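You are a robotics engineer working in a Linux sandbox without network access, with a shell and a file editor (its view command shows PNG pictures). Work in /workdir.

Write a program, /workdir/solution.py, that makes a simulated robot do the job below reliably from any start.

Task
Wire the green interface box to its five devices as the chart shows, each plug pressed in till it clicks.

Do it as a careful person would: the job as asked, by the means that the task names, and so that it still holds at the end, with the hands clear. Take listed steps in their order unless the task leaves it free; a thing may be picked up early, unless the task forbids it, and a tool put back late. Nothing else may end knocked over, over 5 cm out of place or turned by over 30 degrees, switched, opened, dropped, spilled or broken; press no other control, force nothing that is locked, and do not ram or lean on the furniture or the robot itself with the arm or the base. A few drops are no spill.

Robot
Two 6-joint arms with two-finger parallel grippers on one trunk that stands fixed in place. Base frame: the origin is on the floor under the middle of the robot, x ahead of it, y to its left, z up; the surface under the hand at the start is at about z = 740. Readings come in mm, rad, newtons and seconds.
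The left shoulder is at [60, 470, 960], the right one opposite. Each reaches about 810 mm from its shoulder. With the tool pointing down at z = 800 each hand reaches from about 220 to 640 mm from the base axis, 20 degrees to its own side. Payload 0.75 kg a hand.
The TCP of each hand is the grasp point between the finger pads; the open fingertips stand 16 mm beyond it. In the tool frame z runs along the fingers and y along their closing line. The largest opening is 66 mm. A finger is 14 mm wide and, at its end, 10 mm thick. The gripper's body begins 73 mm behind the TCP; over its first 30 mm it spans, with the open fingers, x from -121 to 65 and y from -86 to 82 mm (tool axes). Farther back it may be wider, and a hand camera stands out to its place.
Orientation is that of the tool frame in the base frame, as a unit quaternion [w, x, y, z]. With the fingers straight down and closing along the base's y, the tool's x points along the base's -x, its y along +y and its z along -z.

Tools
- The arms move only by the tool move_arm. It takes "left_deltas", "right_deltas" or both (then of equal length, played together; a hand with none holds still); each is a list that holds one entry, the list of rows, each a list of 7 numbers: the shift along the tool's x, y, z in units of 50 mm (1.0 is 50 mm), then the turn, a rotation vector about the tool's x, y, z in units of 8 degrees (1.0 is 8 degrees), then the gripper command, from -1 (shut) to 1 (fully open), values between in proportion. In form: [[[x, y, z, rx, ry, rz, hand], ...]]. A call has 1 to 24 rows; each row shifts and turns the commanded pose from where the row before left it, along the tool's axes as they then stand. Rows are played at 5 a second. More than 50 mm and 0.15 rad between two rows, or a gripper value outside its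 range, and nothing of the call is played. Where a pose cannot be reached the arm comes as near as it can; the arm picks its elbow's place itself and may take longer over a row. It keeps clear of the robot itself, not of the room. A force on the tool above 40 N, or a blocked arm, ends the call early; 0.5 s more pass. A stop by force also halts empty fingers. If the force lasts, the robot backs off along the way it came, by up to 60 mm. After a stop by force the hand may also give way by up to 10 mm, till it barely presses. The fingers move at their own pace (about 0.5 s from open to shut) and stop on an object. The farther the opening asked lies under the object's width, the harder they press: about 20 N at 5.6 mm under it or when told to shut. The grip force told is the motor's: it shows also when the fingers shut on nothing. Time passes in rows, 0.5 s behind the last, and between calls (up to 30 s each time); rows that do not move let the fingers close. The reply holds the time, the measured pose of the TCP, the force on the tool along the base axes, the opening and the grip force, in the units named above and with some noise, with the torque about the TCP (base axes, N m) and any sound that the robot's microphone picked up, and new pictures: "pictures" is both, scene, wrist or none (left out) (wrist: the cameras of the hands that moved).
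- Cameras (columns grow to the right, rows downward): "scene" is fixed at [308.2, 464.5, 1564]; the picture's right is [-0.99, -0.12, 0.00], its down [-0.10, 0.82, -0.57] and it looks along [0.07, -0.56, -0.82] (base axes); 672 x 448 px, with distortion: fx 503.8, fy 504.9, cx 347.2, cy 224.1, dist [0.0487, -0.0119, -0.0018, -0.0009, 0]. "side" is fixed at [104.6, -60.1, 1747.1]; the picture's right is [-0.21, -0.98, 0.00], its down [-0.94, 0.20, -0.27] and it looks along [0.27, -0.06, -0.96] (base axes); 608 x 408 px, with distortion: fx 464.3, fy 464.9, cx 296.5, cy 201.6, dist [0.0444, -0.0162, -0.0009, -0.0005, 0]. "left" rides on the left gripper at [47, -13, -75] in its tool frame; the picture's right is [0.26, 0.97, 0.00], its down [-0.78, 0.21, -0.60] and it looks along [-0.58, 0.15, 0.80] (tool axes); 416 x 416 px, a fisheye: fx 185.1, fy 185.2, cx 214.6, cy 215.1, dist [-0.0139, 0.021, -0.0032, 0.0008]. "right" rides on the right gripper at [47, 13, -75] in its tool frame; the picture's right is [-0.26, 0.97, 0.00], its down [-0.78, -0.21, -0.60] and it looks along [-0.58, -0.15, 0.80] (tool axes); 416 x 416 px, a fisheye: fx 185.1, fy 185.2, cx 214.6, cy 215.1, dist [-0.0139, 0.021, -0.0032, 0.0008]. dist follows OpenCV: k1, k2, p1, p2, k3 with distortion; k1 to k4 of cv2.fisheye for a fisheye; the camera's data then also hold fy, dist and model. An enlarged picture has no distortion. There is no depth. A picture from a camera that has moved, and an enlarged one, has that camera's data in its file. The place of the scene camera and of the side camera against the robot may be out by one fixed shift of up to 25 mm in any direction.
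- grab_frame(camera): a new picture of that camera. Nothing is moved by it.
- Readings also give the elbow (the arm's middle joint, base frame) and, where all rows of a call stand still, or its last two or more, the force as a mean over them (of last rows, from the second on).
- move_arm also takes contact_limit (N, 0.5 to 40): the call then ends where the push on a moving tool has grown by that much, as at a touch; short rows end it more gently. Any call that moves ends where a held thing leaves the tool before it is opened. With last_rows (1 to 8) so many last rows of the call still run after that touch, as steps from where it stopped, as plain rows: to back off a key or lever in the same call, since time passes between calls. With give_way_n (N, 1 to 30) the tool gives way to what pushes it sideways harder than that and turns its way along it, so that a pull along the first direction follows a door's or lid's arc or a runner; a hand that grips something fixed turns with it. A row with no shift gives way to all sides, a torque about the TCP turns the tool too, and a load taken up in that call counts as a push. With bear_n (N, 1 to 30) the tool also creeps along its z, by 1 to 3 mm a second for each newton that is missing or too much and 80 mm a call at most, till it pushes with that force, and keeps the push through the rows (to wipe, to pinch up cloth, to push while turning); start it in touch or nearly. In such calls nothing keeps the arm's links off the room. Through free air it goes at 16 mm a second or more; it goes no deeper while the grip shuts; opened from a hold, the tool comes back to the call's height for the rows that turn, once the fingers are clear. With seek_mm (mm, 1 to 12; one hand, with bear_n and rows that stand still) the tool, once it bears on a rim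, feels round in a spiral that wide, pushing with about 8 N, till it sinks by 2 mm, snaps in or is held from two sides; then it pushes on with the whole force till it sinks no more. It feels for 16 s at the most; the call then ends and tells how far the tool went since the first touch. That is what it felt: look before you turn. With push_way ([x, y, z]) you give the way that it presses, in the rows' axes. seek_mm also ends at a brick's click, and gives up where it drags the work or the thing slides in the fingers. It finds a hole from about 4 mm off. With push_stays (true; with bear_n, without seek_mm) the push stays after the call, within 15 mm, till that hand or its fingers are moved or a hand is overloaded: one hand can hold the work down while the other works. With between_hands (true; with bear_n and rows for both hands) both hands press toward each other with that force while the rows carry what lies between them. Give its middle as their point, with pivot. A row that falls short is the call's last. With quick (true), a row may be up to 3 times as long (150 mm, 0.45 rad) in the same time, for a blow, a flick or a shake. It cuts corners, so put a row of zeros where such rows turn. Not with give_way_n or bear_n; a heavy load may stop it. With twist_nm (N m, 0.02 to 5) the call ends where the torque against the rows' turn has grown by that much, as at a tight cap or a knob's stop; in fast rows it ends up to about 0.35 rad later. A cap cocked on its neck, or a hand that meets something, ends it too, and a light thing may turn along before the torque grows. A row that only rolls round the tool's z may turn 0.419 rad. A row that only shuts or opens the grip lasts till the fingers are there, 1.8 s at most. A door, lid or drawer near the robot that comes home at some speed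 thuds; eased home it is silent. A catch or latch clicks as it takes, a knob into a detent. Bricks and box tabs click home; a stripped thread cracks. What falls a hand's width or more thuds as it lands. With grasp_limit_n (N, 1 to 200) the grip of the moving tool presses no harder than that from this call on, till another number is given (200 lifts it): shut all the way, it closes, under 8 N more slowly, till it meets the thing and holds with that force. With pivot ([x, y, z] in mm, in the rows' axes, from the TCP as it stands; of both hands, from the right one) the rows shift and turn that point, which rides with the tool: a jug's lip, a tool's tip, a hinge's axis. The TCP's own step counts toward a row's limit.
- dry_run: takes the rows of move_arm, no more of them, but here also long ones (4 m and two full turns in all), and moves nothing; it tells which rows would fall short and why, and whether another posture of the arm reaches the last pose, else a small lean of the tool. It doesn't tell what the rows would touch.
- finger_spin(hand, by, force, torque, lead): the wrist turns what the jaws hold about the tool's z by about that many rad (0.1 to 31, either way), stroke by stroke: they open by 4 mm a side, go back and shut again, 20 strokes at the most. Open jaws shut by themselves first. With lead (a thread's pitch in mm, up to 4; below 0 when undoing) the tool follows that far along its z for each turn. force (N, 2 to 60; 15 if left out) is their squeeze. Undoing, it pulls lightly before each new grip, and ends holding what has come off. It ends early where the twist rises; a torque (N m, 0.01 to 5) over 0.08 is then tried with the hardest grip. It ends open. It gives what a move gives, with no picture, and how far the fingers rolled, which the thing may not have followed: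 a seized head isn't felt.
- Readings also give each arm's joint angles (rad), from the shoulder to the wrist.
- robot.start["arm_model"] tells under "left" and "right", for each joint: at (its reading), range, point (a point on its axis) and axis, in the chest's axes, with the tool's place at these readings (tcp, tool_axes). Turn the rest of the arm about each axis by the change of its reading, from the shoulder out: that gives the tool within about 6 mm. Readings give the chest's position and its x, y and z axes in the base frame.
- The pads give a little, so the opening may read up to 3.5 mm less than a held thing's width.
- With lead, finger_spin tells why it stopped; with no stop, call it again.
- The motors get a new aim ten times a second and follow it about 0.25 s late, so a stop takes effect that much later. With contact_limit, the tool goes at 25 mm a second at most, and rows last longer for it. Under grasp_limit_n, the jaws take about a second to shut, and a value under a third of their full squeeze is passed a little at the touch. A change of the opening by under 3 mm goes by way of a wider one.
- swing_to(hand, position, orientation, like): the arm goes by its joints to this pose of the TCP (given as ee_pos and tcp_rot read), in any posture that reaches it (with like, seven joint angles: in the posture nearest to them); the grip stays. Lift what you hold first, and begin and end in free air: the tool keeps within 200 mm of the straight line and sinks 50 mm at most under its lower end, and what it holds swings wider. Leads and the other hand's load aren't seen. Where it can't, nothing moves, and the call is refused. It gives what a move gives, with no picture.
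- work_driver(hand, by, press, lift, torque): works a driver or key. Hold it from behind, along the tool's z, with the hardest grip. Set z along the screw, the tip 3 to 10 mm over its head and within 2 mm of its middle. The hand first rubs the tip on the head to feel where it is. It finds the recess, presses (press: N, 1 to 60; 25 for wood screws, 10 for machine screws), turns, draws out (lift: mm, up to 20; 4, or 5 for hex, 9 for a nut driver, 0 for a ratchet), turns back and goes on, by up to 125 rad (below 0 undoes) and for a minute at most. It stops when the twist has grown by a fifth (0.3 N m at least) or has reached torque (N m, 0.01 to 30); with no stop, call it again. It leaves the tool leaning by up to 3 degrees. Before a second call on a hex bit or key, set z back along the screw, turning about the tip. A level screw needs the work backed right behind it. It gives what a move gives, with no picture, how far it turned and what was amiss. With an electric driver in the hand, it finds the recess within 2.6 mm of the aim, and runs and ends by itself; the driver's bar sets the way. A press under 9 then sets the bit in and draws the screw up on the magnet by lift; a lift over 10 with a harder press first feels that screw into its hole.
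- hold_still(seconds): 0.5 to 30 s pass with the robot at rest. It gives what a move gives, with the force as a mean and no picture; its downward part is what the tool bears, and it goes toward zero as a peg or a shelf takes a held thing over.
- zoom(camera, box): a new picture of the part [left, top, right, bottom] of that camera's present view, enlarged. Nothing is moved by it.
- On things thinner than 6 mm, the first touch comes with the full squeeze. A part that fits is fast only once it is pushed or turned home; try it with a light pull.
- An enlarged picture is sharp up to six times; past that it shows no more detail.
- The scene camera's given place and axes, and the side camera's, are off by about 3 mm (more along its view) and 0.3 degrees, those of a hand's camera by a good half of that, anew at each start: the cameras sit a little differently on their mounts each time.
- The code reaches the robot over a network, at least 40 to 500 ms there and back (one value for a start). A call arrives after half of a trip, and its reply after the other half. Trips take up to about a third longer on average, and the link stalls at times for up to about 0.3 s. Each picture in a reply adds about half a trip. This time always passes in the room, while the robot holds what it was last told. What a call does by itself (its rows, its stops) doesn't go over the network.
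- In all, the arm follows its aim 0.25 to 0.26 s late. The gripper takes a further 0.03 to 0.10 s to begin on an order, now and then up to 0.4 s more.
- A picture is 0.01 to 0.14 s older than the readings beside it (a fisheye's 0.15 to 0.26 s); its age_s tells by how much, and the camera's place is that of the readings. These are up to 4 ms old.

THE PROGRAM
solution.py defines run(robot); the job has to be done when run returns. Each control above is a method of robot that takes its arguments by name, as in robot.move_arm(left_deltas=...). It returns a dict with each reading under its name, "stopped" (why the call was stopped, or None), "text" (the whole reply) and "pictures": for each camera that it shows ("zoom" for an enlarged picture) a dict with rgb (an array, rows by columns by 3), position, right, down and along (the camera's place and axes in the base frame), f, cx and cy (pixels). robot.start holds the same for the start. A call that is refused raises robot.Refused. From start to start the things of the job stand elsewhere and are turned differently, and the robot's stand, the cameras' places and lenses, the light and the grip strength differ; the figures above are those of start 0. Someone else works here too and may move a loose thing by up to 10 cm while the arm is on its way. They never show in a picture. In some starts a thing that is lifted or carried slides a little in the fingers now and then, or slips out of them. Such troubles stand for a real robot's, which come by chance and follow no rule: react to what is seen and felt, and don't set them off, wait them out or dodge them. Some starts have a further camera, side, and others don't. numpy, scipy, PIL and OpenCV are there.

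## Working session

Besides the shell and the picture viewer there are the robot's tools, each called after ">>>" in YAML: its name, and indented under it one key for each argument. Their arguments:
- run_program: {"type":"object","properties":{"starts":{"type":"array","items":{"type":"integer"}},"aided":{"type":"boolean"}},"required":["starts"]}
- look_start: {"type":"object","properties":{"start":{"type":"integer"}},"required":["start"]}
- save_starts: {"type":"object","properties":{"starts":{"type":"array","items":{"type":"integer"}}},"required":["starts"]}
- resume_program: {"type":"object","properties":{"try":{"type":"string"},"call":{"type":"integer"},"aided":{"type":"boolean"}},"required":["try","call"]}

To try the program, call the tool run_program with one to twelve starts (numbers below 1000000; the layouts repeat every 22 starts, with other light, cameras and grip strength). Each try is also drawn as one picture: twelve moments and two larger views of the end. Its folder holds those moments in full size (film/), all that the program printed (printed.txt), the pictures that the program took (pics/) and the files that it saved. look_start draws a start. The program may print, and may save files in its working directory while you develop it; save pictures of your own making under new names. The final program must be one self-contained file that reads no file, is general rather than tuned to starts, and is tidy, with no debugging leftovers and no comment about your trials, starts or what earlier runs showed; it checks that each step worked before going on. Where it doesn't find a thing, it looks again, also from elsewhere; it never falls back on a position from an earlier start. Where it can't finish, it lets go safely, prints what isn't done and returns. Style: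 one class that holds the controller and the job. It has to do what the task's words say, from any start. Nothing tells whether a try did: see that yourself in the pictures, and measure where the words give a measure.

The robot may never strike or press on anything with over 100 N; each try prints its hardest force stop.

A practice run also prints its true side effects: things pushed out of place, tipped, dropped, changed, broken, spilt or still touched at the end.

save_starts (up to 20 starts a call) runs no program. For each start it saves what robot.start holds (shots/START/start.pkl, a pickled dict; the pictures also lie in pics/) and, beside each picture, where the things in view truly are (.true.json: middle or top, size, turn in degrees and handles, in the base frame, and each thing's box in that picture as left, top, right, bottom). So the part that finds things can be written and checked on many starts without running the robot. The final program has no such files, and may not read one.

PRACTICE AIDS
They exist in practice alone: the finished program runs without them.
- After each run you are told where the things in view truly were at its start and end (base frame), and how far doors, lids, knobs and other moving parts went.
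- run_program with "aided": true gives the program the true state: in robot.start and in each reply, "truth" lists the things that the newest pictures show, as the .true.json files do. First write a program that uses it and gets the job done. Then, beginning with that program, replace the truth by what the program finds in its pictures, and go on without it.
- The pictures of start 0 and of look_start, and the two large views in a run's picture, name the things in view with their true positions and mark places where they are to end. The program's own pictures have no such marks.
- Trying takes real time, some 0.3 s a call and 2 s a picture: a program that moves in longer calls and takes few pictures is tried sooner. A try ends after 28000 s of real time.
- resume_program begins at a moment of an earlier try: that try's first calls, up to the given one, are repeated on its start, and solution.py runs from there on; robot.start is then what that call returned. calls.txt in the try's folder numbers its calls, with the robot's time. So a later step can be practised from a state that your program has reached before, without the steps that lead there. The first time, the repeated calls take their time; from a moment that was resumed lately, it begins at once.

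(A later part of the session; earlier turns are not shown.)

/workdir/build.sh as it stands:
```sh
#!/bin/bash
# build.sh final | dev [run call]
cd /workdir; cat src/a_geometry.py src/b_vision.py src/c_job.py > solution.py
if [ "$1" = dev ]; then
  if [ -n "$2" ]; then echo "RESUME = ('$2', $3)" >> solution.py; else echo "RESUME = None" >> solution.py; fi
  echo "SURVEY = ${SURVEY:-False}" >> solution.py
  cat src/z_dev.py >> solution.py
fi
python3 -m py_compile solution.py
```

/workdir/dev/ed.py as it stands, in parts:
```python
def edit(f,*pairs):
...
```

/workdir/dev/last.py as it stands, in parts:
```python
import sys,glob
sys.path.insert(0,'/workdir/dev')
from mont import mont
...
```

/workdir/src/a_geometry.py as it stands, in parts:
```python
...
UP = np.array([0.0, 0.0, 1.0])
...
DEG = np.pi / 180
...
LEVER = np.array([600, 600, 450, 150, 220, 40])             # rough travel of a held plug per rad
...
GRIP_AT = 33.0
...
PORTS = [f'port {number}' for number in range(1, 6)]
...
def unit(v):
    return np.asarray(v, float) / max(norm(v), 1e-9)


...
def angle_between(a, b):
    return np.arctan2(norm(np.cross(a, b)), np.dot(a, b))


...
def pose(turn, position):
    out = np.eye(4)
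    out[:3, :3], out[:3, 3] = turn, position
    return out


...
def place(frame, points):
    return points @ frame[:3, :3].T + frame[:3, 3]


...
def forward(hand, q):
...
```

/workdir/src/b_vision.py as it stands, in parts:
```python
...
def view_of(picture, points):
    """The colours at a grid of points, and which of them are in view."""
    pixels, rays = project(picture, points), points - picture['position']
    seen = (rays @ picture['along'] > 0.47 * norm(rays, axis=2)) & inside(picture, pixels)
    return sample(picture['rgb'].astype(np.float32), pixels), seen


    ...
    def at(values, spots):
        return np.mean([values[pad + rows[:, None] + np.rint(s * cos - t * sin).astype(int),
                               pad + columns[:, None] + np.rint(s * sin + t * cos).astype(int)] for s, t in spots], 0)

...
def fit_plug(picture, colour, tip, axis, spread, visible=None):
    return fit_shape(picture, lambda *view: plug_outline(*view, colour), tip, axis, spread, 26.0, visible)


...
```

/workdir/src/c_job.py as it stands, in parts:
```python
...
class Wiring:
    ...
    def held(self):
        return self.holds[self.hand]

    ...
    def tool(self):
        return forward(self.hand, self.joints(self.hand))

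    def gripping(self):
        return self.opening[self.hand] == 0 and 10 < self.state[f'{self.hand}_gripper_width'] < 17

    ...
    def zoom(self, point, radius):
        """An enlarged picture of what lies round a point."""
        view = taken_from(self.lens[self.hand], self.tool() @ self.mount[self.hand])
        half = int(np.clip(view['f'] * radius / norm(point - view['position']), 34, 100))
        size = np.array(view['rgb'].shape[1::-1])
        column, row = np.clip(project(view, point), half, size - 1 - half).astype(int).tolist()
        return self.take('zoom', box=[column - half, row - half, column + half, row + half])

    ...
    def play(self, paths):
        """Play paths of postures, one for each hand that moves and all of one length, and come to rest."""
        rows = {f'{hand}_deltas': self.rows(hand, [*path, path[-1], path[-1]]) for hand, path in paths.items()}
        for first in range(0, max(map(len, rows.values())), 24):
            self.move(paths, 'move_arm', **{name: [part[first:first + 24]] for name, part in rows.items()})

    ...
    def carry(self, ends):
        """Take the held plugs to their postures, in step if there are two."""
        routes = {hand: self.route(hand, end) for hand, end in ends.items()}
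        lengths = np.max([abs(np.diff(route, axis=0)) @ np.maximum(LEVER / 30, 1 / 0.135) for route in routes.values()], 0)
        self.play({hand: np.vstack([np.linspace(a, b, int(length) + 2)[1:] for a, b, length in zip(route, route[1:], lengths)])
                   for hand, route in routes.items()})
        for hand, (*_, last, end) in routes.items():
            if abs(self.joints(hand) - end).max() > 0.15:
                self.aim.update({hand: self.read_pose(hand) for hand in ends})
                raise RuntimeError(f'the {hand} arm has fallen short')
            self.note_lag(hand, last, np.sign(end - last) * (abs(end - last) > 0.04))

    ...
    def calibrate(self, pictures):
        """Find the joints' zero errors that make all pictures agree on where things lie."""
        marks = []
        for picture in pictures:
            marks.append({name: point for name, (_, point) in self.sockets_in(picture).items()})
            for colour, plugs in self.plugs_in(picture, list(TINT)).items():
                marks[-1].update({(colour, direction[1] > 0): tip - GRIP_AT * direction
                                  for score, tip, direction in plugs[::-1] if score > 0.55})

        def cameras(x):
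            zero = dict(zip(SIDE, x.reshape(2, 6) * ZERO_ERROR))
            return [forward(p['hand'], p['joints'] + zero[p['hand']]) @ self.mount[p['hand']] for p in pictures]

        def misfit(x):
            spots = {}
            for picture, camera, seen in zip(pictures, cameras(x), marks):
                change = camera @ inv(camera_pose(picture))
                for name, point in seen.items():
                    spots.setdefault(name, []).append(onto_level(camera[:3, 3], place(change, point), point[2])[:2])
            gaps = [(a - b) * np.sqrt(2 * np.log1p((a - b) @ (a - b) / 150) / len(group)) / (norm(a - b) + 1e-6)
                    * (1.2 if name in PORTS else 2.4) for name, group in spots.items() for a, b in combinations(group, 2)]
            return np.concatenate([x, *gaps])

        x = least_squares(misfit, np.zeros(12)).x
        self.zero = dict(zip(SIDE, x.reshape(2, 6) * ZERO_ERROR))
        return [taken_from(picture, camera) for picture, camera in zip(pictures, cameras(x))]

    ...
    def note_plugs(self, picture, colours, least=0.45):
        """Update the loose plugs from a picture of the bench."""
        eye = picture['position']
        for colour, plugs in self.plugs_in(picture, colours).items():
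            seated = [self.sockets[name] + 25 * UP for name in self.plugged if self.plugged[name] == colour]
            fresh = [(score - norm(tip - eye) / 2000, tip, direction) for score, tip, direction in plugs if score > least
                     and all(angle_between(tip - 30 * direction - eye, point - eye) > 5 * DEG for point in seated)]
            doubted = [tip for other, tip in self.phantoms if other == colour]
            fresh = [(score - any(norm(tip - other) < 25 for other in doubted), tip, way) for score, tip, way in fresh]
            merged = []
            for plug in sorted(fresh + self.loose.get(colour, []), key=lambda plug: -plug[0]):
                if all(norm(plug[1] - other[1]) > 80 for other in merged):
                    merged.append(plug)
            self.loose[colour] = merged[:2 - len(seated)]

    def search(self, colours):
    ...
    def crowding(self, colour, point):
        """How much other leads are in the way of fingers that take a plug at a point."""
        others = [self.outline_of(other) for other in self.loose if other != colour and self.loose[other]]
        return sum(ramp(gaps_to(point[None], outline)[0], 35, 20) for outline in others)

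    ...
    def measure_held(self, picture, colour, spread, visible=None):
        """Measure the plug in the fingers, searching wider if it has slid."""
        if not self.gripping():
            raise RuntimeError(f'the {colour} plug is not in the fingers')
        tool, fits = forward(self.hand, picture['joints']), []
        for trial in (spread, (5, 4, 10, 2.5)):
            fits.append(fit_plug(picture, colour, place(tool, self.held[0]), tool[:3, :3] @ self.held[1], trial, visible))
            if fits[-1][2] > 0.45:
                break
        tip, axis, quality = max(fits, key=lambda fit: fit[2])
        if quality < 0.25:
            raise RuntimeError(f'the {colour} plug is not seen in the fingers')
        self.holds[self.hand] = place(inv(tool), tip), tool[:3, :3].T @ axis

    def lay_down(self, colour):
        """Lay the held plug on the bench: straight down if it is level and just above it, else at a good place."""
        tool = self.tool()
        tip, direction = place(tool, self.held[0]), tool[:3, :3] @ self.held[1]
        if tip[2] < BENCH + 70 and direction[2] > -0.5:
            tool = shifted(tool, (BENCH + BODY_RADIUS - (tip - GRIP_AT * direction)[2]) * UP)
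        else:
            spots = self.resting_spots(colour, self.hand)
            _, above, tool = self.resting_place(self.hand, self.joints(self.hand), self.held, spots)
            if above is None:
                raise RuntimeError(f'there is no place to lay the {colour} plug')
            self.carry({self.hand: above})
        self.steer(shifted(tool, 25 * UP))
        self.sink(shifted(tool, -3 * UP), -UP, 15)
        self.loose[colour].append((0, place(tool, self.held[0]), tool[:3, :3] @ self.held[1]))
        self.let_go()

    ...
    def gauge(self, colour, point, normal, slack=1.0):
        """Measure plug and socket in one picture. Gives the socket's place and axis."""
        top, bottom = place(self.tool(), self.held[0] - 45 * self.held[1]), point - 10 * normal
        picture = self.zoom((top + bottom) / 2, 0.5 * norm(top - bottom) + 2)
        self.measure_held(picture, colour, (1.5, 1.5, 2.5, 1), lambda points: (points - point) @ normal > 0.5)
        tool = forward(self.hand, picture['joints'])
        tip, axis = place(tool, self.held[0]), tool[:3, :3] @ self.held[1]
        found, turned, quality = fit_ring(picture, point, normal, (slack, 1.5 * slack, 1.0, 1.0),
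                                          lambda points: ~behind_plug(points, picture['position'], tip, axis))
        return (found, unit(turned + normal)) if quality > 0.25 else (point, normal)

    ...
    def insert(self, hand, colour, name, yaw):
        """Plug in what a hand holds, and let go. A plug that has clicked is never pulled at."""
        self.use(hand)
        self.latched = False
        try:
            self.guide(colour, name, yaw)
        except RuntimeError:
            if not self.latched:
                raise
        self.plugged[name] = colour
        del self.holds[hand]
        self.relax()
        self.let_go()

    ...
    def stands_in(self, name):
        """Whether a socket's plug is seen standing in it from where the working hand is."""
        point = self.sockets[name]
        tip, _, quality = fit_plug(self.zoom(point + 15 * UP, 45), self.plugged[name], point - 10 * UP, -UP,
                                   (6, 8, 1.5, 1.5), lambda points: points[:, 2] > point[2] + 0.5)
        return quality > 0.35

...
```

View /workdir/runs/027_start97/film.png

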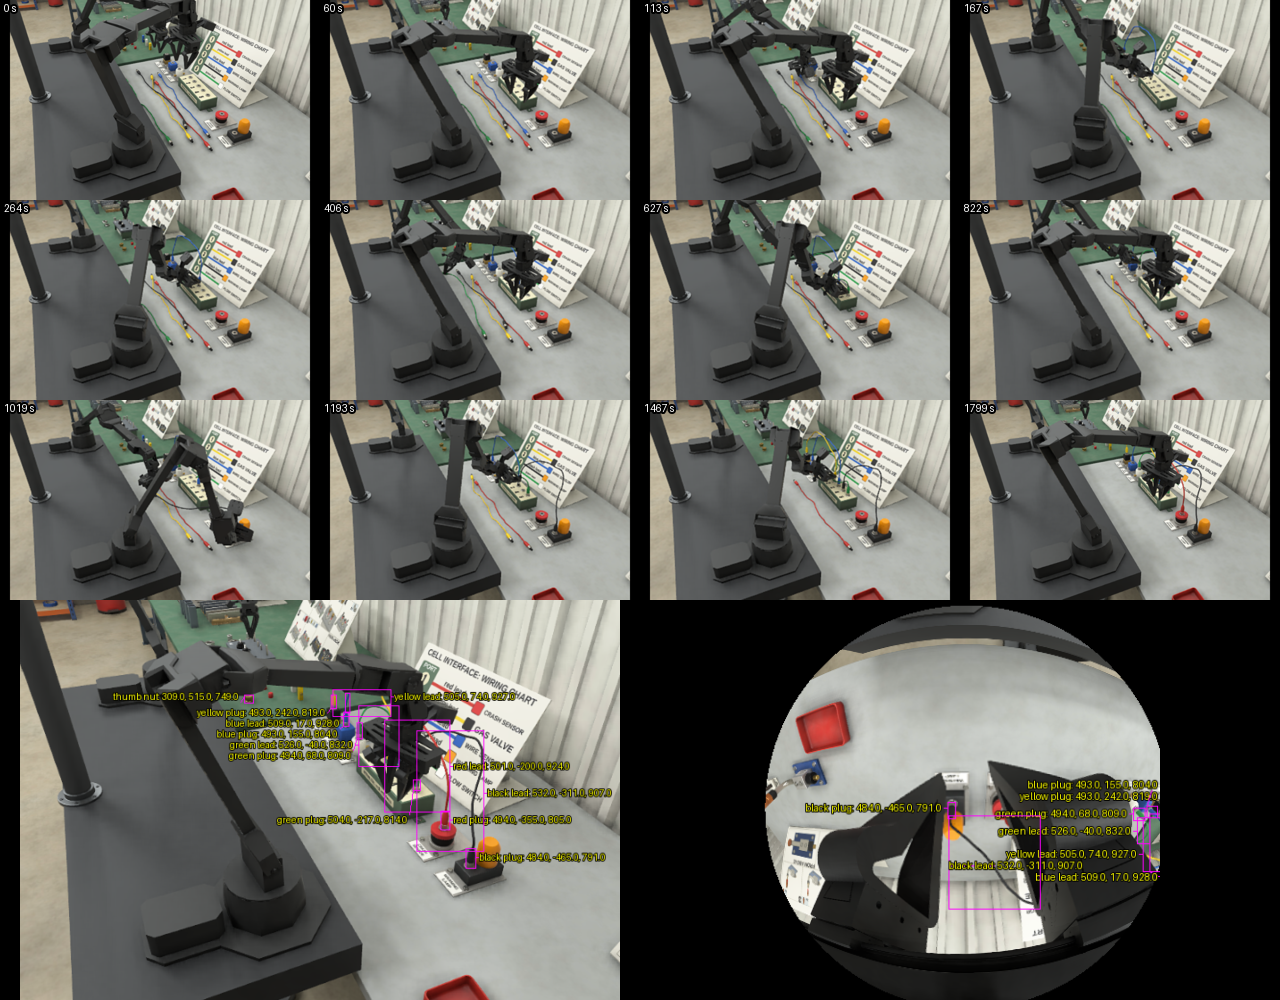

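```bash
cd /workdir; ./build.sh final; python3 -m pyflakes solution.py 2>&1 | head; python3 -m pycodestyle --max-line-length=120 solution.py 2>&1 | head -3; awk 'length>120{print FILENAME":"FNR": "$0}' src/[abc]_*.py; python3 - <<'EOF'
import ast,collections
t=ast.parse(open('/workdir/solution.py').read())
names=collections.Counter(n.id for n in ast.walk(t) if isinstance(n,ast.Name) and isinstance(n.ctx,ast.Load))
attrs=collections.Counter(n.attr for n in ast.walk(t) if isinstance(n,ast.Attribute) and isinstance(n.ctx,ast.Load))
for n in ast.walk(t):
    if isinstance(n,ast.FunctionDef):
        if not names[n.name] and not attrs[n.name]: print('unused def',n.name)
        st={m.id for m in ast.walk(n) if isinstance(m,ast.Name) and isinstance(m.ctx,ast.Store)}|{a.arg for a in n.args.args}
        ld={m.id for m in ast.walk(n) if isinstance(m,ast.Name) and isinstance(m.ctx,ast.Load)}
        u=st-ld-{'_','self'}
        if u: print(n.name,'unused',u)
for n in t.body:
    if isinstance(n,ast.Assign):
        for m in ast.walk(n):
            if isinstance(m,ast.Name) and isinstance(m.ctx,ast.Store) and not names[m.id]: print('unused const',m.id)
    if isinstance(n,(ast.Import,ast.ImportFrom)):
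        for a in n.names:
            if not names[a.asname or a.name]: print('unused import',a.name)
EOF
```

```text
python3.13: No module named pyflakes
python3.13: No module named pycodestyle
src/a_geometry.py:36:     + [(x, y, z) for x, z in ((45, -73), (65, -73), (-60, -80), (-80, -80), (-100, -84), (-121, -88)) for y in (-22, 0, 22)])
src/b_vision.py:252:     points = centre + np.arange(180, -240, -1.5)[:, None, None] * slant + np.outer(np.arange(420, -420, -1.5), [0, 1, 0])
src/c_job.py:203:         lengths = np.max([abs(np.diff(route, axis=0)) @ np.maximum(LEVER / 30, 1 / 0.135) for route in routes.values()], 0)
src/c_job.py:204:         self.play({hand: np.vstack([np.linspace(a, b, int(length) + 2)[1:] for a, b, length in zip(route, route[1:], lengths)])
src/c_job.py:305:                     * (1.2 if name in PORTS else 2.4) for name, group in spots.items() for a, b in combinations(group, 2)]
src/c_job.py:355:             fresh = [(score - norm(tip - eye) / 2000, tip, direction) for score, tip, direction in plugs if score > least
src/c_job.py:556:         """Places for a plug, by how easy both ends are to take once the other is drawn along: (cost, tip, direction)."""
src/c_job.py:655:             fits.append(fit_plug(picture, colour, place(tool, self.held[0]), tool[:3, :3] @ self.held[1], trial, visible))
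src/c_job.py:867:                 ranks[colour] += (0.4 * min(self.crowding(colour, tip - GRIP_AT * direction), 1) - tip[0] / 1000) / len(plugs)
unused def run
unused def __init__
stands_in unused {'tip'}
```

```bash
cd /workdir; cat > /tmp/e3.py <<'EOF'
import sys; sys.path.append('/workdir/dev')
from ed import edit
edit('a_geometry.py',
"""    + [(x, y, z) for x, z in ((45, -73), (65, -73), (-60, -80), (-80, -80), (-100, -84), (-121, -88)) for y in (-22, 0, 22)])
""",
"""    + [(x, y, z) for x, z in ((45, -73), (65, -73), (-60, -80), (-80, -80), (-100, -84), (-121, -88))
       for y in (-22, 0, 22)])
""")
edit('b_vision.py',
"""    points = centre + np.arange(180, -240, -1.5)[:, None, None] * slant + np.outer(np.arange(420, -420, -1.5), [0, 1, 0])
    image, seen = view_of(picture, points)
""",
"""    heights, widths = np.arange(180, -240, -1.5), np.arange(420, -420, -1.5)
    image, seen = view_of(picture, centre + heights[:, None, None] * slant + np.outer(widths, [0, 1, 0]))
""")
edit('c_job.py',
("        lengths = np.max([abs(np.diff(route", "        for hand, (*_, last, end) in routes.items():"),
"""        rows_per_rad = np.maximum(LEVER / 30, 1 / 0.135)
        counts = np.max([abs(np.diff(route, axis=0)) @ rows_per_rad for route in routes.values()], 0).astype(int)
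        self.play({hand: np.vstack([np.linspace(a, b, count + 2)[1:] for a, b, count in zip(route, route[1:], counts)])
                   for hand, route in routes.items()})
""",
("            gaps = [(a - b) * np.sqrt(2", "        x = least_squares"),
"""            misses = [x]
            for name, group in spots.items():
                weight = (1.2 if name in PORTS else 2.4) / np.sqrt(len(group))
                for a, b in combinations(group, 2):
                    misses.append(weight * np.sqrt(2 * np.log1p(norm(a - b) ** 2 / 150)) * unit(a - b))
            return np.concatenate(misses)

""",
("            fresh = [(score - norm(tip - eye) / 2000", "            merged = []"),
"""            doubted = [tip for other, tip in self.phantoms if other == colour]
            fresh = []
            for score, tip, direction in plugs:
                sight = tip - 30 * direction - eye
                if score > least and all(angle_between(sight, point - eye) > 5 * DEG for point in seated):
                    doubt = norm(tip - eye) / 2000 + any(norm(tip - other) < 25 for other in doubted)
                    fresh.append((score - doubt, tip, direction))
""",
'''        """Places for a plug, by how easy both ends are to take once the other is drawn along: (cost, tip, direction)."""
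''',
'''        """Places for a plug, by how easy both ends are to take after the move: (cost, tip, direction)."""
''',
"""        tool, fits = forward(self.hand, picture['joints']), []
        for trial in (spread, (5, 4, 10, 2.5)):
            fits.append(fit_plug(picture, colour, place(tool, self.held[0]), tool[:3, :3] @ self.held[1], trial, visible))
""",
"""        tool, fits = forward(self.hand, picture['joints']), []
        for trial in (spread, (5, 4, 10, 2.5)):
            fits.append(fit_plug(picture, colour, *self.held_plug(tool), trial, visible))
""",
"""    def gripping(self):
""",
'''    def held_plug(self, tool):
        """The tip and the axis of the held plug, in the base frame, with the tool at a pose."""
        return place(tool, self.held[0]), tool[:3, :3] @ self.held[1]

    def gripping(self):
''',
"""        tip, direction = place(tool, self.held[0]), tool[:3, :3] @ self.held[1]
        if tip[2]""", """        tip, direction = self.held_plug(tool)
        if tip[2]""",
"""        self.loose[colour].append((0, place(tool, self.held[0]), tool[:3, :3] @ self.held[1]))
""", """        self.loose[colour].append((0, *self.held_plug(tool)))
""",
"""        tool = forward(self.hand, picture['joints'])
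        tip, axis = place(tool, self.held[0]), tool[:3, :3] @ self.held[1]
""", """        tip, axis = self.held_plug(forward(self.hand, picture['joints']))
""",
"""                ranks[colour] += (0.4 * min(self.crowding(colour, tip - GRIP_AT * direction), 1) - tip[0] / 1000) / len(plugs)
""",
"""                crowded = min(self.crowding(colour, tip - GRIP_AT * direction), 1)
                ranks[colour] += (0.4 * crowded - tip[0] / 1000) / len(plugs)
""",
"""        tip, _, quality = fit_plug(self.zoom(point + 15 * UP, 45), self.plugged[name], point - 10 * UP, -UP,
                                   (6, 8, 1.5, 1.5), lambda points: points[:, 2] > point[2] + 0.5)
""",
"""        *_, quality = fit_plug(self.zoom(point + 15 * UP, 45), self.plugged[name], point - 10 * UP, -UP,
                               (6, 8, 1.5, 1.5), lambda points: points[:, 2] > point[2] + 0.5)
""",
'''        """Plug in what a hand holds, and let go. A plug that has clicked is never pulled at."""
''', '''        """Plug in what a hand holds, and let go. A plug that is home is never pulled at."""
''')
EOF
python3 /tmp/e3.py; ./build.sh final; awk 'length>120{print FILENAME":"FNR": "$0}' solution.py; ./build.sh dev
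```

```text
(no output)
```

>>> run_program:
  starts: [110,112,115,119,120,121,128,131,111,113,114,116]

```text
start 110: the program ran to its end; ended at 905 s after 694 calls; force stops 0; side effects: none; picture: runs/028_start110/film.png
truly, at the start (base frame, mm): yellow lead middle [369.0, -136.0, 743.0]; yellow plug middle [369.0, 124.0, 747.0], turned 180.0 degrees; yellow plug middle [369.0, -396.0, 747.0], turned 1.0 degrees; blue lead middle [447.0, -140.0, 743.0]; blue plug middle [447.0, 120.0, 747.0], turned 2.0 degrees; blue plug middle [447.0, -400.0, 747.0], turned 2.0 degrees; green lead middle [346.0, -37.0, 743.0]; green plug middle [345.0, 223.0, 747.0], turned 180.0 degrees; green plug middle [347.0, -296.0, 747.0], turned 9.0 degrees; red lead middle [405.0, -50.0, 743.0]; red plug middle [423.0, 208.0, 747.0], turned 169.0 degrees; red plug middle [386.0, -309.0, 747.0], turned -4.0 degrees; black lead middle [310.0, -152.0, 743.0]; black plug middle [331.0, 107.0, 747.0], turned 176.0 degrees; black plug middle [292.0, -411.0, 747.0], turned -4.0 degrees
truly, at the end (base frame, mm): yellow lead middle [548.0, 77.0, 928.0]; yellow plug middle [543.0, 242.0, 820.0], turned 11.0 degrees; yellow plug middle [554.0, -86.0, 814.0], turned -176.0 degrees; blue lead middle [565.0, 15.0, 927.0]; blue plug middle [543.0, 155.0, 804.0], turned -8.0 degrees; blue plug middle [554.0, -130.0, 814.0], turned -173.0 degrees; green lead middle [564.0, -73.0, 929.0]; green plug middle [543.0, 68.0, 809.0], turned -1.0 degrees; green plug middle [554.0, -218.0, 814.0], turned 173.0 degrees; red lead middle [566.0, -201.0, 922.0]; red plug middle [553.0, -42.0, 814.0], turned -18.0 degrees; red plug middle [544.0, -355.0, 806.0], turned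 177.0 degrees; black lead middle [559.0, -319.0, 920.0]; black plug middle [554.0, -174.0, 814.0], turned 52.0 degrees; black plug middle [534.0, -465.0, 791.0], turned 168.0 degrees; thumb nut middle [359.0, 515.0, 749.0], turned -90.0 degrees
10 plugged; setbacks 0 real 1775s

start 112: the program ran to its end; ended at 979 s after 747 calls; force stops 0; side effects: none; picture: runs/028_start112/film.png
truly, at the start (base frame, mm): yellow lead middle [421.0, -214.0, 743.0]; yellow plug middle [419.0, 46.0, 747.0], turned -180.0 degrees; yellow plug middle [424.0, -473.0, 747.0], turned 2.0 degrees; blue lead middle [447.0, -140.0, 743.0]; blue plug middle [447.0, 120.0, 747.0], turned 2.0 degrees; blue plug middle [447.0, -400.0, 747.0], turned 2.0 degrees; green lead middle [271.0, -113.0, 743.0]; green plug middle [281.0, 147.0, 747.0], turned 178.0 degrees; green plug middle [261.0, -372.0, 747.0], turned 0.0 degrees; red lead middle [386.0, -124.0, 743.0]; red plug middle [373.0, 135.0, 747.0], turned -179.0 degrees; red plug middle [399.0, -383.0, 747.0], turned 3.0 degrees; black lead middle [329.0, -110.0, 743.0]; black plug middle [326.0, 149.0, 747.0], turned -179.0 degrees; black plug middle [335.0, -370.0, 747.0], turned 1.0 degrees
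truly, at the end (base frame, mm): yellow lead middle [554.0, 76.0, 927.0]; yellow plug middle [543.0, 242.0, 819.0], turned 12.0 degrees; yellow plug middle [553.0, -86.0, 814.0], turned 179.0 degrees; blue lead middle [552.0, 15.0, 928.0]; blue plug middle [544.0, 155.0, 804.0], turned -4.0 degrees; blue plug middle [553.0, -130.0, 814.0], turned 175.0 degrees; green lead middle [548.0, -74.0, 931.0]; green plug middle [543.0, 68.0, 809.0], turned -6.0 degrees; green plug middle [553.0, -218.0, 814.0], turned 177.0 degrees; red lead middle [555.0, -202.0, 923.0]; red plug middle [554.0, -42.0, 814.0], turned -9.0 degrees; red plug middle [544.0, -355.0, 805.0], turned 154.0 degrees; black lead middle [557.0, -315.0, 919.0]; black plug middle [554.0, -174.0, 814.0], turned 9.0 degrees; black plug middle [535.0, -465.0, 791.0], turned -134.0 degrees; thumb nut middle [359.0, 515.0, 749.0], turned -90.0 degrees
10 plugged; setbacks 0 real 1859s

start 115: the program ran to its end; ended at 1666 s after 977 calls; force stops 0; side effects: none; picture: runs/028_start115/film.png
truly, at the start (base frame, mm): yellow lead middle [331.0, -224.0, 744.0]; yellow plug middle [308.0, 34.0, 747.0], turned -175.0 degrees; yellow plug middle [359.0, -482.0, 747.0], turned 6.0 degrees; blue lead middle [394.0, -152.0, 743.0]; blue plug middle [393.0, 108.0, 747.0], turned -179.0 degrees; blue plug middle [393.0, -412.0, 747.0], turned 0.0 degrees; green lead middle [223.0, -223.0, 743.0]; green plug middle [211.0, 36.0, 747.0], turned -178.0 degrees; green plug middle [235.0, -482.0, 747.0], turned 4.0 degrees; red lead middle [391.0, -57.0, 745.0]; red plug middle [314.0, 184.0, 747.0], turned 20.0 degrees; red plug middle [370.0, -300.0, 747.0], turned 152.0 degrees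; black lead middle [325.0, -6.0, 746.0]; black plug middle [379.0, 247.0, 747.0], turned 175.0 degrees; black plug middle [281.0, -259.0, 747.0], turned -1.0 degrees; wiring chart middle [739.0, -70.0, 873.0], turned -97.0 degrees
truly, at the end (base frame, mm): yellow lead middle [501.0, 75.0, 928.0]; yellow plug middle [493.0, 242.0, 819.0], turned -5.0 degrees; yellow plug middle [503.0, -86.0, 814.0], turned -166.0 degrees; blue lead middle [491.0, 14.0, 928.0]; blue plug middle [493.0, 155.0, 804.0], turned -5.0 degrees; blue plug middle [503.0, -130.0, 814.0], turned -171.0 degrees; green lead middle [511.0, -90.0, 931.0]; green plug middle [494.0, 68.0, 809.0], turned 7.0 degrees; green plug middle [503.0, -218.0, 814.0], turned -170.0 degrees; red lead middle [495.0, -199.0, 923.0]; red plug middle [503.0, -42.0, 814.0], turned 9.0 degrees; red plug middle [493.0, -355.0, 805.0], turned 144.0 degrees; black lead middle [509.0, -316.0, 919.0]; black plug middle [503.0, -174.0, 814.0], turned 50.0 degrees; black plug middle [484.0, -465.0, 791.0], turned -172.0 degrees; thumb nut middle [309.0, 515.0, 749.0], turned -90.0 degrees
10 plugged; setbacks 1 real 2564s

start 119: the program ran to its end; ended at 1173 s after 849 calls; force stops 0; side effects: none; picture: runs/028_start119/film.png
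truly, at the start (base frame, mm): yellow lead middle [321.0, -137.0, 743.0]; yellow plug middle [350.0, 118.0, 747.0], turned 156.0 degrees; yellow plug middle [319.0, -397.0, 747.0], turned 173.0 degrees; blue lead middle [397.0, -140.0, 743.0]; blue plug middle [397.0, 120.0, 747.0], turned 2.0 degrees; blue plug middle [397.0, -400.0, 747.0], turned 2.0 degrees; green lead middle [222.0, -121.0, 743.0]; green plug middle [208.0, 138.0, 747.0], turned -177.0 degrees; green plug middle [236.0, -380.0, 747.0], turned 5.0 degrees; red lead middle [356.0, -206.0, 744.0]; red plug middle [352.0, 54.0, 748.0], turned -177.0 degrees; red plug middle [365.0, -466.0, 748.0], turned 2.0 degrees; black lead middle [327.0, -58.0, 746.0]; black plug middle [298.0, 199.0, 748.0], turned -177.0 degrees; black plug middle [339.0, -315.0, 748.0], turned -14.0 degrees
truly, at the end (base frame, mm): yellow lead middle [499.0, 75.0, 927.0]; yellow plug middle [493.0, 242.0, 819.0], turned 10.0 degrees; yellow plug middle [504.0, -86.0, 814.0], turned 172.0 degrees; blue lead middle [510.0, 16.0, 927.0]; blue plug middle [494.0, 155.0, 804.0], turned 12.0 degrees; blue plug middle [503.0, -130.0, 814.0], turned 168.0 degrees; green lead middle [510.0, -76.0, 931.0]; green plug middle [493.0, 68.0, 810.0], turned -13.0 degrees; green plug middle [503.0, -218.0, 814.0], turned -179.0 degrees; red lead middle [499.0, -200.0, 924.0]; red plug middle [503.0, -42.0, 814.0], turned -13.0 degrees; red plug middle [494.0, -355.0, 806.0], turned 143.0 degrees; black lead middle [515.0, -310.0, 914.0]; black plug middle [503.0, -174.0, 814.0], turned 14.0 degrees; black plug middle [484.0, -465.0, 791.0], turned -109.0 degrees; thumb nut middle [309.0, 515.0, 749.0], turned -90.0 degrees
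10 plugged; setbacks 1 real 2026s

start 120: the program ran to its end; ended at 902 s after 704 calls; force stops 0; side effects: none; picture: runs/028_start120/film.png
truly, at the start (base frame, mm): yellow lead middle [364.0, -98.0, 743.0]; yellow plug middle [346.0, 159.0, 747.0], turned -179.0 degrees; yellow plug middle [371.0, -357.0, 747.0], turned 151.0 degrees; blue lead middle [448.0, -44.0, 744.0]; blue plug middle [452.0, 215.0, 747.0], turned -179.0 degrees; blue plug middle [442.0, -304.0, 747.0], turned -1.0 degrees; green lead middle [280.0, 22.0, 743.0]; green plug middle [264.0, 281.0, 747.0], turned -177.0 degrees; green plug middle [295.0, -237.0, 747.0], turned 5.0 degrees; red lead middle [436.0, 101.0, 743.0]; red plug middle [448.0, 360.0, 747.0], turned 0.0 degrees; red plug middle [424.0, -159.0, 747.0], turned -2.0 degrees; black lead middle [383.0, 53.0, 745.0]; black plug middle [399.0, 310.0, 747.0], turned -178.0 degrees; black plug middle [333.0, -200.0, 747.0], turned -12.0 degrees
truly, at the end (base frame, mm): yellow lead middle [540.0, 174.0, 926.0]; yellow plug middle [543.0, 342.0, 819.0], turned 5.0 degrees; yellow plug middle [554.0, 13.0, 814.0], turned -167.0 degrees; blue lead middle [555.0, 114.0, 928.0]; blue plug middle [544.0, 255.0, 804.0], turned -21.0 degrees; blue plug middle [554.0, -30.0, 814.0], turned -157.0 degrees; green lead middle [558.0, 24.0, 931.0]; green plug middle [543.0, 168.0, 810.0], turned 3.0 degrees; green plug middle [553.0, -118.0, 814.0], turned 170.0 degrees; red lead middle [547.0, -100.0, 923.0]; red plug middle [553.0, 58.0, 814.0], turned 158.0 degrees; red plug middle [543.0, -255.0, 805.0], turned 2.0 degrees; black lead middle [539.0, -222.0, 921.0]; black plug middle [554.0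, -74.0, 814.0], turned -26.0 degrees; black plug middle [534.0, -365.0, 791.0], turned 171.0 degrees; red scrap tray middle [344.0, -640.0, 754.0], turned -90.0 degrees
10 plugged; setbacks 0 real 1773s

start 121: the program ran to its end; ended at 1017 s after 665 calls; force stops 0; side effects: none; picture: runs/028_start121/film.png
truly, at the start (base frame, mm): yellow lead middle [374.0, -113.0, 743.0]; yellow plug middle [376.0, 147.0, 747.0], turned 179.0 degrees; yellow plug middle [374.0, -372.0, 747.0], turned 1.0 degrees; blue lead middle [444.0, -59.0, 743.0]; blue plug middle [447.0, 201.0, 747.0], turned 1.0 degrees; blue plug middle [441.0, -318.0, 747.0], turned 1.0 degrees; green lead middle [280.0, -174.0, 743.0]; green plug middle [258.0, 85.0, 747.0], turned -175.0 degrees; green plug middle [302.0, -432.0, 747.0], turned 12.0 degrees; red lead middle [406.0, -26.0, 743.0]; red plug middle [414.0, 233.0, 747.0], turned 176.0 degrees; red plug middle [397.0, -285.0, 747.0], turned -2.0 degrees; black lead middle [312.0, -16.0, 743.0]; black plug middle [323.0, 243.0, 747.0], turned 178.0 degrees; black plug middle [304.0, -276.0, 747.0], turned -2.0 degrees; wiring chart middle [782.0, 32.0, 873.0], turned -87.0 degrees
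truly, at the end (base frame, mm): yellow lead middle [554.0, 126.0, 927.0]; yellow plug middle [544.0, 292.0, 819.0], turned 12.0 degrees; yellow plug middle [554.0, -36.0, 814.0], turned 175.0 degrees; blue lead middle [556.0, 65.0, 928.0]; blue plug middle [544.0, 205.0, 804.0], turned 11.0 degrees; blue plug middle [553.0, -80.0, 814.0], turned 173.0 degrees; green lead middle [553.0, -23.0, 931.0]; green plug middle [544.0, 118.0, 809.0], turned 9.0 degrees; green plug middle [553.0, -168.0, 814.0], turned 180.0 degrees; red lead middle [556.0, -150.0, 923.0]; red plug middle [554.0, 8.0, 814.0], turned -8.0 degrees; red plug middle [544.0, -305.0, 806.0], turned 164.0 degrees; black lead middle [550.0, -269.0, 921.0]; black plug middle [553.0, -124.0, 814.0], turned 58.0 degrees; black plug middle [535.0, -415.0, 791.0], turned 168.0 degrees; thumb nut middle [359.0, 565.0, 749.0], turned -90.0 degrees
10 plugged; setbacks 0 real 1806s

start 128: the program ran to its end; ended at 1110 s after 759 calls; force stops 0; side effects: none; picture: runs/028_start128/film.png
truly, at the start (base frame, mm): yellow lead middle [372.0, -112.0, 743.0]; yellow plug middle [378.0, 148.0, 747.0], turned 180.0 degrees; yellow plug middle [369.0, -372.0, 747.0], turned 1.0 degrees; blue lead middle [454.0, 16.0, 743.0]; blue plug middle [455.0, 276.0, 747.0], turned 1.0 degrees; blue plug middle [453.0, -243.0, 747.0], turned 1.0 degrees; green lead middle [291.0, -64.0, 743.0]; green plug middle [290.0, 196.0, 747.0], turned 180.0 degrees; green plug middle [292.0, -323.0, 747.0], turned 2.0 degrees; red lead middle [406.0, 16.0, 744.0]; red plug middle [397.0, 275.0, 753.0], turned 138.0 degrees; red plug middle [420.0, -243.0, 747.0], turned 3.0 degrees; black lead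 middle [366.0, 91.0, 743.0]; black plug middle [410.0, 346.0, 748.0], turned 158.0 degrees; black plug middle [336.0, -167.0, 747.0], turned -9.0 degrees; yellow wire guide middle [519.0, 614.0, 764.0], turned -90.0 degrees
truly, at the end (base frame, mm): yellow lead middle [545.0, 226.0, 928.0]; yellow plug middle [543.0, 392.0, 819.0], turned 17.0 degrees; yellow plug middle [553.0, 64.0, 814.0], turned -158.0 degrees; blue lead middle [554.0, 166.0, 928.0]; blue plug middle [543.0, 305.0, 804.0], turned 8.0 degrees; blue plug middle [553.0, 20.0, 814.0], turned -154.0 degrees; green lead middle [555.0, 75.0, 931.0]; green plug middle [543.0, 218.0, 809.0], turned -6.0 degrees; green plug middle [553.0, -68.0, 814.0], turned -158.0 degrees; red lead middle [551.0, -50.0, 924.0]; red plug middle [554.0, 108.0, 814.0], turned -11.0 degrees; red plug middle [543.0, -205.0, 805.0], turned -174.0 degrees; black lead middle [541.0, -171.0, 921.0]; black plug middle [555.0, -24.0, 814.0], turned -13.0 degrees; black plug middle [534.0, -315.0, 791.0], turned 173.0 degrees; red scrap tray middle [344.0, -590.0, 754.0], turned -90.0 degrees
10 plugged; setbacks 0 real 1919s

start 131: the program ran to its end; ended at 1024 s after 702 calls; force stops 0; side effects: none; picture: runs/028_start131/film.png
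truly, at the start (base frame, mm): yellow lead middle [388.0, -90.0, 744.0]; yellow plug middle [403.0, 168.0, 747.0], turned 173.0 degrees; yellow plug middle [385.0, -350.0, 747.0], turned 0.0 degrees; blue lead middle [427.0, -133.0, 746.0]; blue plug middle [385.0, 122.0, 748.0], turned 12.0 degrees; blue plug middle [439.0, -392.0, 747.0], turned -177.0 degrees; green lead middle [291.0, 64.0, 743.0]; green plug middle [300.0, 323.0, 747.0], turned 178.0 degrees; green plug middle [282.0, -196.0, 747.0], turned 0.0 degrees; red lead middle [415.0, 44.0, 743.0]; red plug middle [436.0, 303.0, 747.0], turned 174.0 degrees; red plug middle [395.0, -214.0, 747.0], turned -4.0 degrees; black lead middle [361.0, 17.0, 743.0]; black plug middle [389.0, 275.0, 747.0], turned 174.0 degrees; black plug middle [341.0, -243.0, 747.0], turned -5.0 degrees; wiring chart middle [742.0, 30.0, 873.0], turned -94.0 degrees
truly, at the end (base frame, mm): yellow lead middle [546.0, 175.0, 927.0]; yellow plug middle [543.0, 342.0, 819.0], turned 6.0 degrees; yellow plug middle [554.0, 13.0, 814.0], turned -165.0 degrees; blue lead middle [548.0, 114.0, 927.0]; blue plug middle [543.0, 255.0, 804.0], turned 51.0 degrees; blue plug middle [554.0, -30.0, 814.0], turned 146.0 degrees; green lead middle [555.0, 25.0, 931.0]; green plug middle [544.0, 168.0, 809.0], turned -5.0 degrees; green plug middle [553.0, -118.0, 814.0], turned -168.0 degrees; red lead middle [548.0, -99.0, 924.0]; red plug middle [553.0, 58.0, 814.0], turned -25.0 degrees; black lead middle [554.0, -224.0, 921.0]; black plug middle [554.0, -73.0, 814.0], turned -32.0 degrees; black plug middle [535.0, -365.0, 791.0], turned 173.0 degrees; thumb nut middle [359.0, 615.0, 749.0], turned -90.0 degrees; red scrap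 tray middle [344.0, -640.0, 754.0], turned -90.0 degrees
10 plugged; setbacks 0 real 1792s

start 111: the program ran to its end; ended at 1107 s after 773 calls; force stops 0; side effects: none; picture: runs/028_start111/film.png
truly, at the start (base frame, mm): yellow lead middle [348.0, -39.0, 743.0]; yellow plug middle [345.0, 220.0, 747.0], turned 2.0 degrees; yellow plug middle [349.0, -299.0, 747.0], turned 179.0 degrees; blue lead middle [442.0, 34.0, 743.0]; blue plug middle [442.0, 294.0, 747.0], turned 1.0 degrees; blue plug middle [441.0, -225.0, 747.0], turned 1.0 degrees; green lead middle [311.0, 15.0, 746.0]; green plug middle [353.0, 268.0, 747.0], turned 3.0 degrees; green plug middle [262.0, -239.0, 747.0], turned 178.0 degrees; red lead middle [405.0, 124.0, 743.0]; red plug middle [392.0, 383.0, 747.0], turned -179.0 degrees; red plug middle [418.0, -135.0, 747.0], turned 3.0 degrees; black lead middle [307.0, 101.0, 744.0]; black plug middle [300.0, 360.0, 747.0], turned -173.0 degrees; black plug middle [316.0, -158.0, 747.0], turned 2.0 degrees
truly, at the end (base frame, mm): yellow lead middle [545.0, 225.0, 927.0]; yellow plug middle [543.0, 392.0, 819.0], turned 30.0 degrees; yellow plug middle [553.0, 63.0, 814.0], turned -150.0 degrees; blue lead middle [561.0, 166.0, 928.0]; blue plug middle [544.0, 305.0, 804.0], turned 0.0 degrees; blue plug middle [553.0, 20.0, 814.0], turned -153.0 degrees; green lead middle [556.0, 72.0, 929.0]; green plug middle [544.0, 218.0, 809.0], turned 34.0 degrees; green plug middle [553.0, -68.0, 814.0], turned 158.0 degrees; red lead middle [554.0, -50.0, 924.0]; red plug middle [553.0, 108.0, 814.0], turned -15.0 degrees; red plug middle [543.0, -205.0, 805.0], turned 178.0 degrees; black lead middle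 [543.0, -172.0, 921.0]; black plug middle [553.0, -23.0, 814.0], turned -39.0 degrees; black plug middle [535.0, -315.0, 791.0], turned 173.0 degrees; red scrap tray middle [344.0, -590.0, 754.0], turned -90.0 degrees
10 plugged; setbacks 0 real 1886s

start 113: the program ran to its end; ended at 963 s after 653 calls; force stops 0; side effects: none; picture: runs/028_start113/film.png
truly, at the start (base frame, mm): yellow lead middle [374.0, -95.0, 743.0]; yellow plug middle [361.0, 164.0, 747.0], turned -177.0 degrees; yellow plug middle [388.0, -355.0, 747.0], turned 4.0 degrees; blue lead middle [447.0, -43.0, 743.0]; blue plug middle [448.0, 217.0, 747.0], turned 1.0 degrees; blue plug middle [445.0, -302.0, 747.0], turned 1.0 degrees; green lead middle [269.0, -63.0, 743.0]; green plug middle [283.0, 196.0, 747.0], turned 177.0 degrees; green plug middle [255.0, -322.0, 747.0], turned 4.0 degrees; red lead middle [398.0, -18.0, 743.0]; red plug middle [391.0, 241.0, 747.0], turned 180.0 degrees; red plug middle [405.0, -278.0, 747.0], turned 2.0 degrees; black lead middle [302.0, 12.0, 743.0]; black plug middle [300.0, 271.0, 747.0], turned -179.0 degrees; black plug middle [308.0, -248.0, 747.0], turned 1.0 degrees
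truly, at the end (base frame, mm): yellow lead middle [551.0, 176.0, 927.0]; yellow plug middle [543.0, 342.0, 819.0], turned 7.0 degrees; yellow plug middle [553.0, 13.0, 814.0], turned -169.0 degrees; blue lead middle [555.0, 115.0, 928.0]; blue plug middle [543.0, 255.0, 804.0], turned 14.0 degrees; blue plug middle [554.0, -30.0, 814.0], turned -178.0 degrees; green lead middle [554.0, 28.0, 931.0]; green plug middle [543.0, 168.0, 809.0], turned 4.0 degrees; green plug middle [553.0, -118.0, 814.0], turned 175.0 degrees; red lead middle [557.0, -101.0, 923.0]; red plug middle [554.0, 58.0, 814.0], turned -16.0 degrees; red plug middle [543.0, -255.0, 805.0], turned -176.0 degrees; black lead middle [551.0, -220.0, 922.0]; black plug middle [555.0, -74.0, 815.0], turned 55.0 degrees; black plug middle [534.0, -365.0, 791.0], turned 173.0 degrees; thumb nut middle [359.0, 615.0, 749.0], turned -90.0 degrees
10 plugged; setbacks 0 real 1701s

start 114: the program ran to its end; ended at 995 s after 694 calls; force stops 0; side effects: none; picture: runs/028_start114/film.png
truly, at the start (base frame, mm): yellow lead middle [359.0, -153.0, 743.0]; yellow plug middle [354.0, 106.0, 747.0], turned -179.0 degrees; yellow plug middle [365.0, -412.0, 747.0], turned 3.0 degrees; blue lead middle [445.0, -66.0, 743.0]; blue plug middle [440.0, 194.0, 747.0], turned 2.0 degrees; blue plug middle [448.0, -325.0, 747.0], turned 2.0 degrees; green lead middle [277.0, -31.0, 743.0]; green plug middle [259.0, 228.0, 747.0], turned -176.0 degrees; green plug middle [296.0, -290.0, 747.0], turned 6.0 degrees; red lead middle [389.0, 9.0, 743.0]; red plug middle [394.0, 268.0, 747.0], turned 173.0 degrees; red plug middle [385.0, -251.0, 747.0], turned -1.0 degrees; black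 lead middle [339.0, 56.0, 743.0]; black plug middle [347.0, 315.0, 747.0], turned 179.0 degrees; black plug middle [334.0, -204.0, 747.0], turned -1.0 degrees
truly, at the end (base frame, mm): yellow lead middle [546.0, 174.0, 926.0]; yellow plug middle [543.0, 342.0, 819.0], turned 26.0 degrees; yellow plug middle [554.0, 13.0, 814.0], turned 180.0 degrees; blue lead middle [559.0, 115.0, 928.0]; blue plug middle [543.0, 255.0, 804.0], turned 10.0 degrees; blue plug middle [554.0, -30.0, 814.0], turned -170.0 degrees; green lead middle [552.0, 25.0, 931.0]; green plug middle [543.0, 168.0, 809.0], turned 6.0 degrees; green plug middle [554.0, -118.0, 814.0], turned 177.0 degrees; red lead middle [555.0, -101.0, 923.0]; red plug middle [554.0, 58.0, 814.0], turned -12.0 degrees; red plug middle [544.0, -255.0, 805.0], turned -176.0 degrees; black lead middle [547.0, -223.0, 922.0]; black plug middle [554.0, -74.0, 814.0], turned -33.0 degrees; black plug middle [535.0, -365.0, 792.0], turned 168.0 degrees; thumb nut middle [359.0, 615.0, 749.0], turned -90.0 degrees
10 plugged; setbacks 0 real 1712s

start 116: the program ran to its end; ended at 830 s after 650 calls; force stops 0; side effects: none; picture: runs/028_start116/film.png
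truly, at the start (base frame, mm): yellow lead middle [369.0, -36.0, 743.0]; yellow plug middle [369.0, 224.0, 747.0], turned 180.0 degrees; yellow plug middle [369.0, -296.0, 747.0], turned 1.0 degrees; blue lead middle [447.0, -40.0, 743.0]; blue plug middle [447.0, 220.0, 747.0], turned 2.0 degrees; blue plug middle [447.0, -300.0, 747.0], turned 2.0 degrees; green lead middle [269.0, -12.0, 743.0]; green plug middle [269.0, 248.0, 747.0], turned 180.0 degrees; green plug middle [269.0, -271.0, 747.0], turned 2.0 degrees; red lead middle [410.0, 13.0, 743.0]; red plug middle [405.0, 273.0, 747.0], turned 179.0 degrees; red plug middle [416.0, -246.0, 747.0], turned 1.0 degrees; black lead middle [344.0, 38.0, 743.0]; black plug middle [343.0, 298.0, 747.0], turned -180.0 degrees; black plug middle [347.0, -221.0, 747.0], turned 0.0 degrees; wiring chart middle [761.0, -115.0, 873.0], turned -79.0 degrees
truly, at the end (base frame, mm): yellow lead middle [547.0, 174.0, 927.0]; yellow plug middle [543.0, 342.0, 819.0], turned 15.0 degrees; yellow plug middle [553.0, 13.0, 814.0], turned -170.0 degrees; blue lead middle [560.0, 114.0, 927.0]; blue plug middle [544.0, 255.0, 804.0], turned 15.0 degrees; blue plug middle [553.0, -30.0, 814.0], turned -179.0 degrees; green lead middle [552.0, 27.0, 931.0]; green plug middle [543.0, 168.0, 809.0], turned 12.0 degrees; green plug middle [553.0, -118.0, 814.0], turned 173.0 degrees; red lead middle [555.0, -100.0, 923.0]; red plug middle [554.0, 58.0, 814.0], turned 0.0 degrees; red plug middle [543.0, -255.0, 805.0], turned 162.0 degrees; black lead middle [540.0, -223.0, 922.0]; black plug middle [554.0, -74.0, 814.0], turned -32.0 degrees; black plug middle [534.0, -365.0, 791.0], turned 170.0 degrees; thumb nut middle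 [359.0, 615.0, 749.0], turned -90.0 degrees
10 plugged; setbacks 0 real 1653s
```

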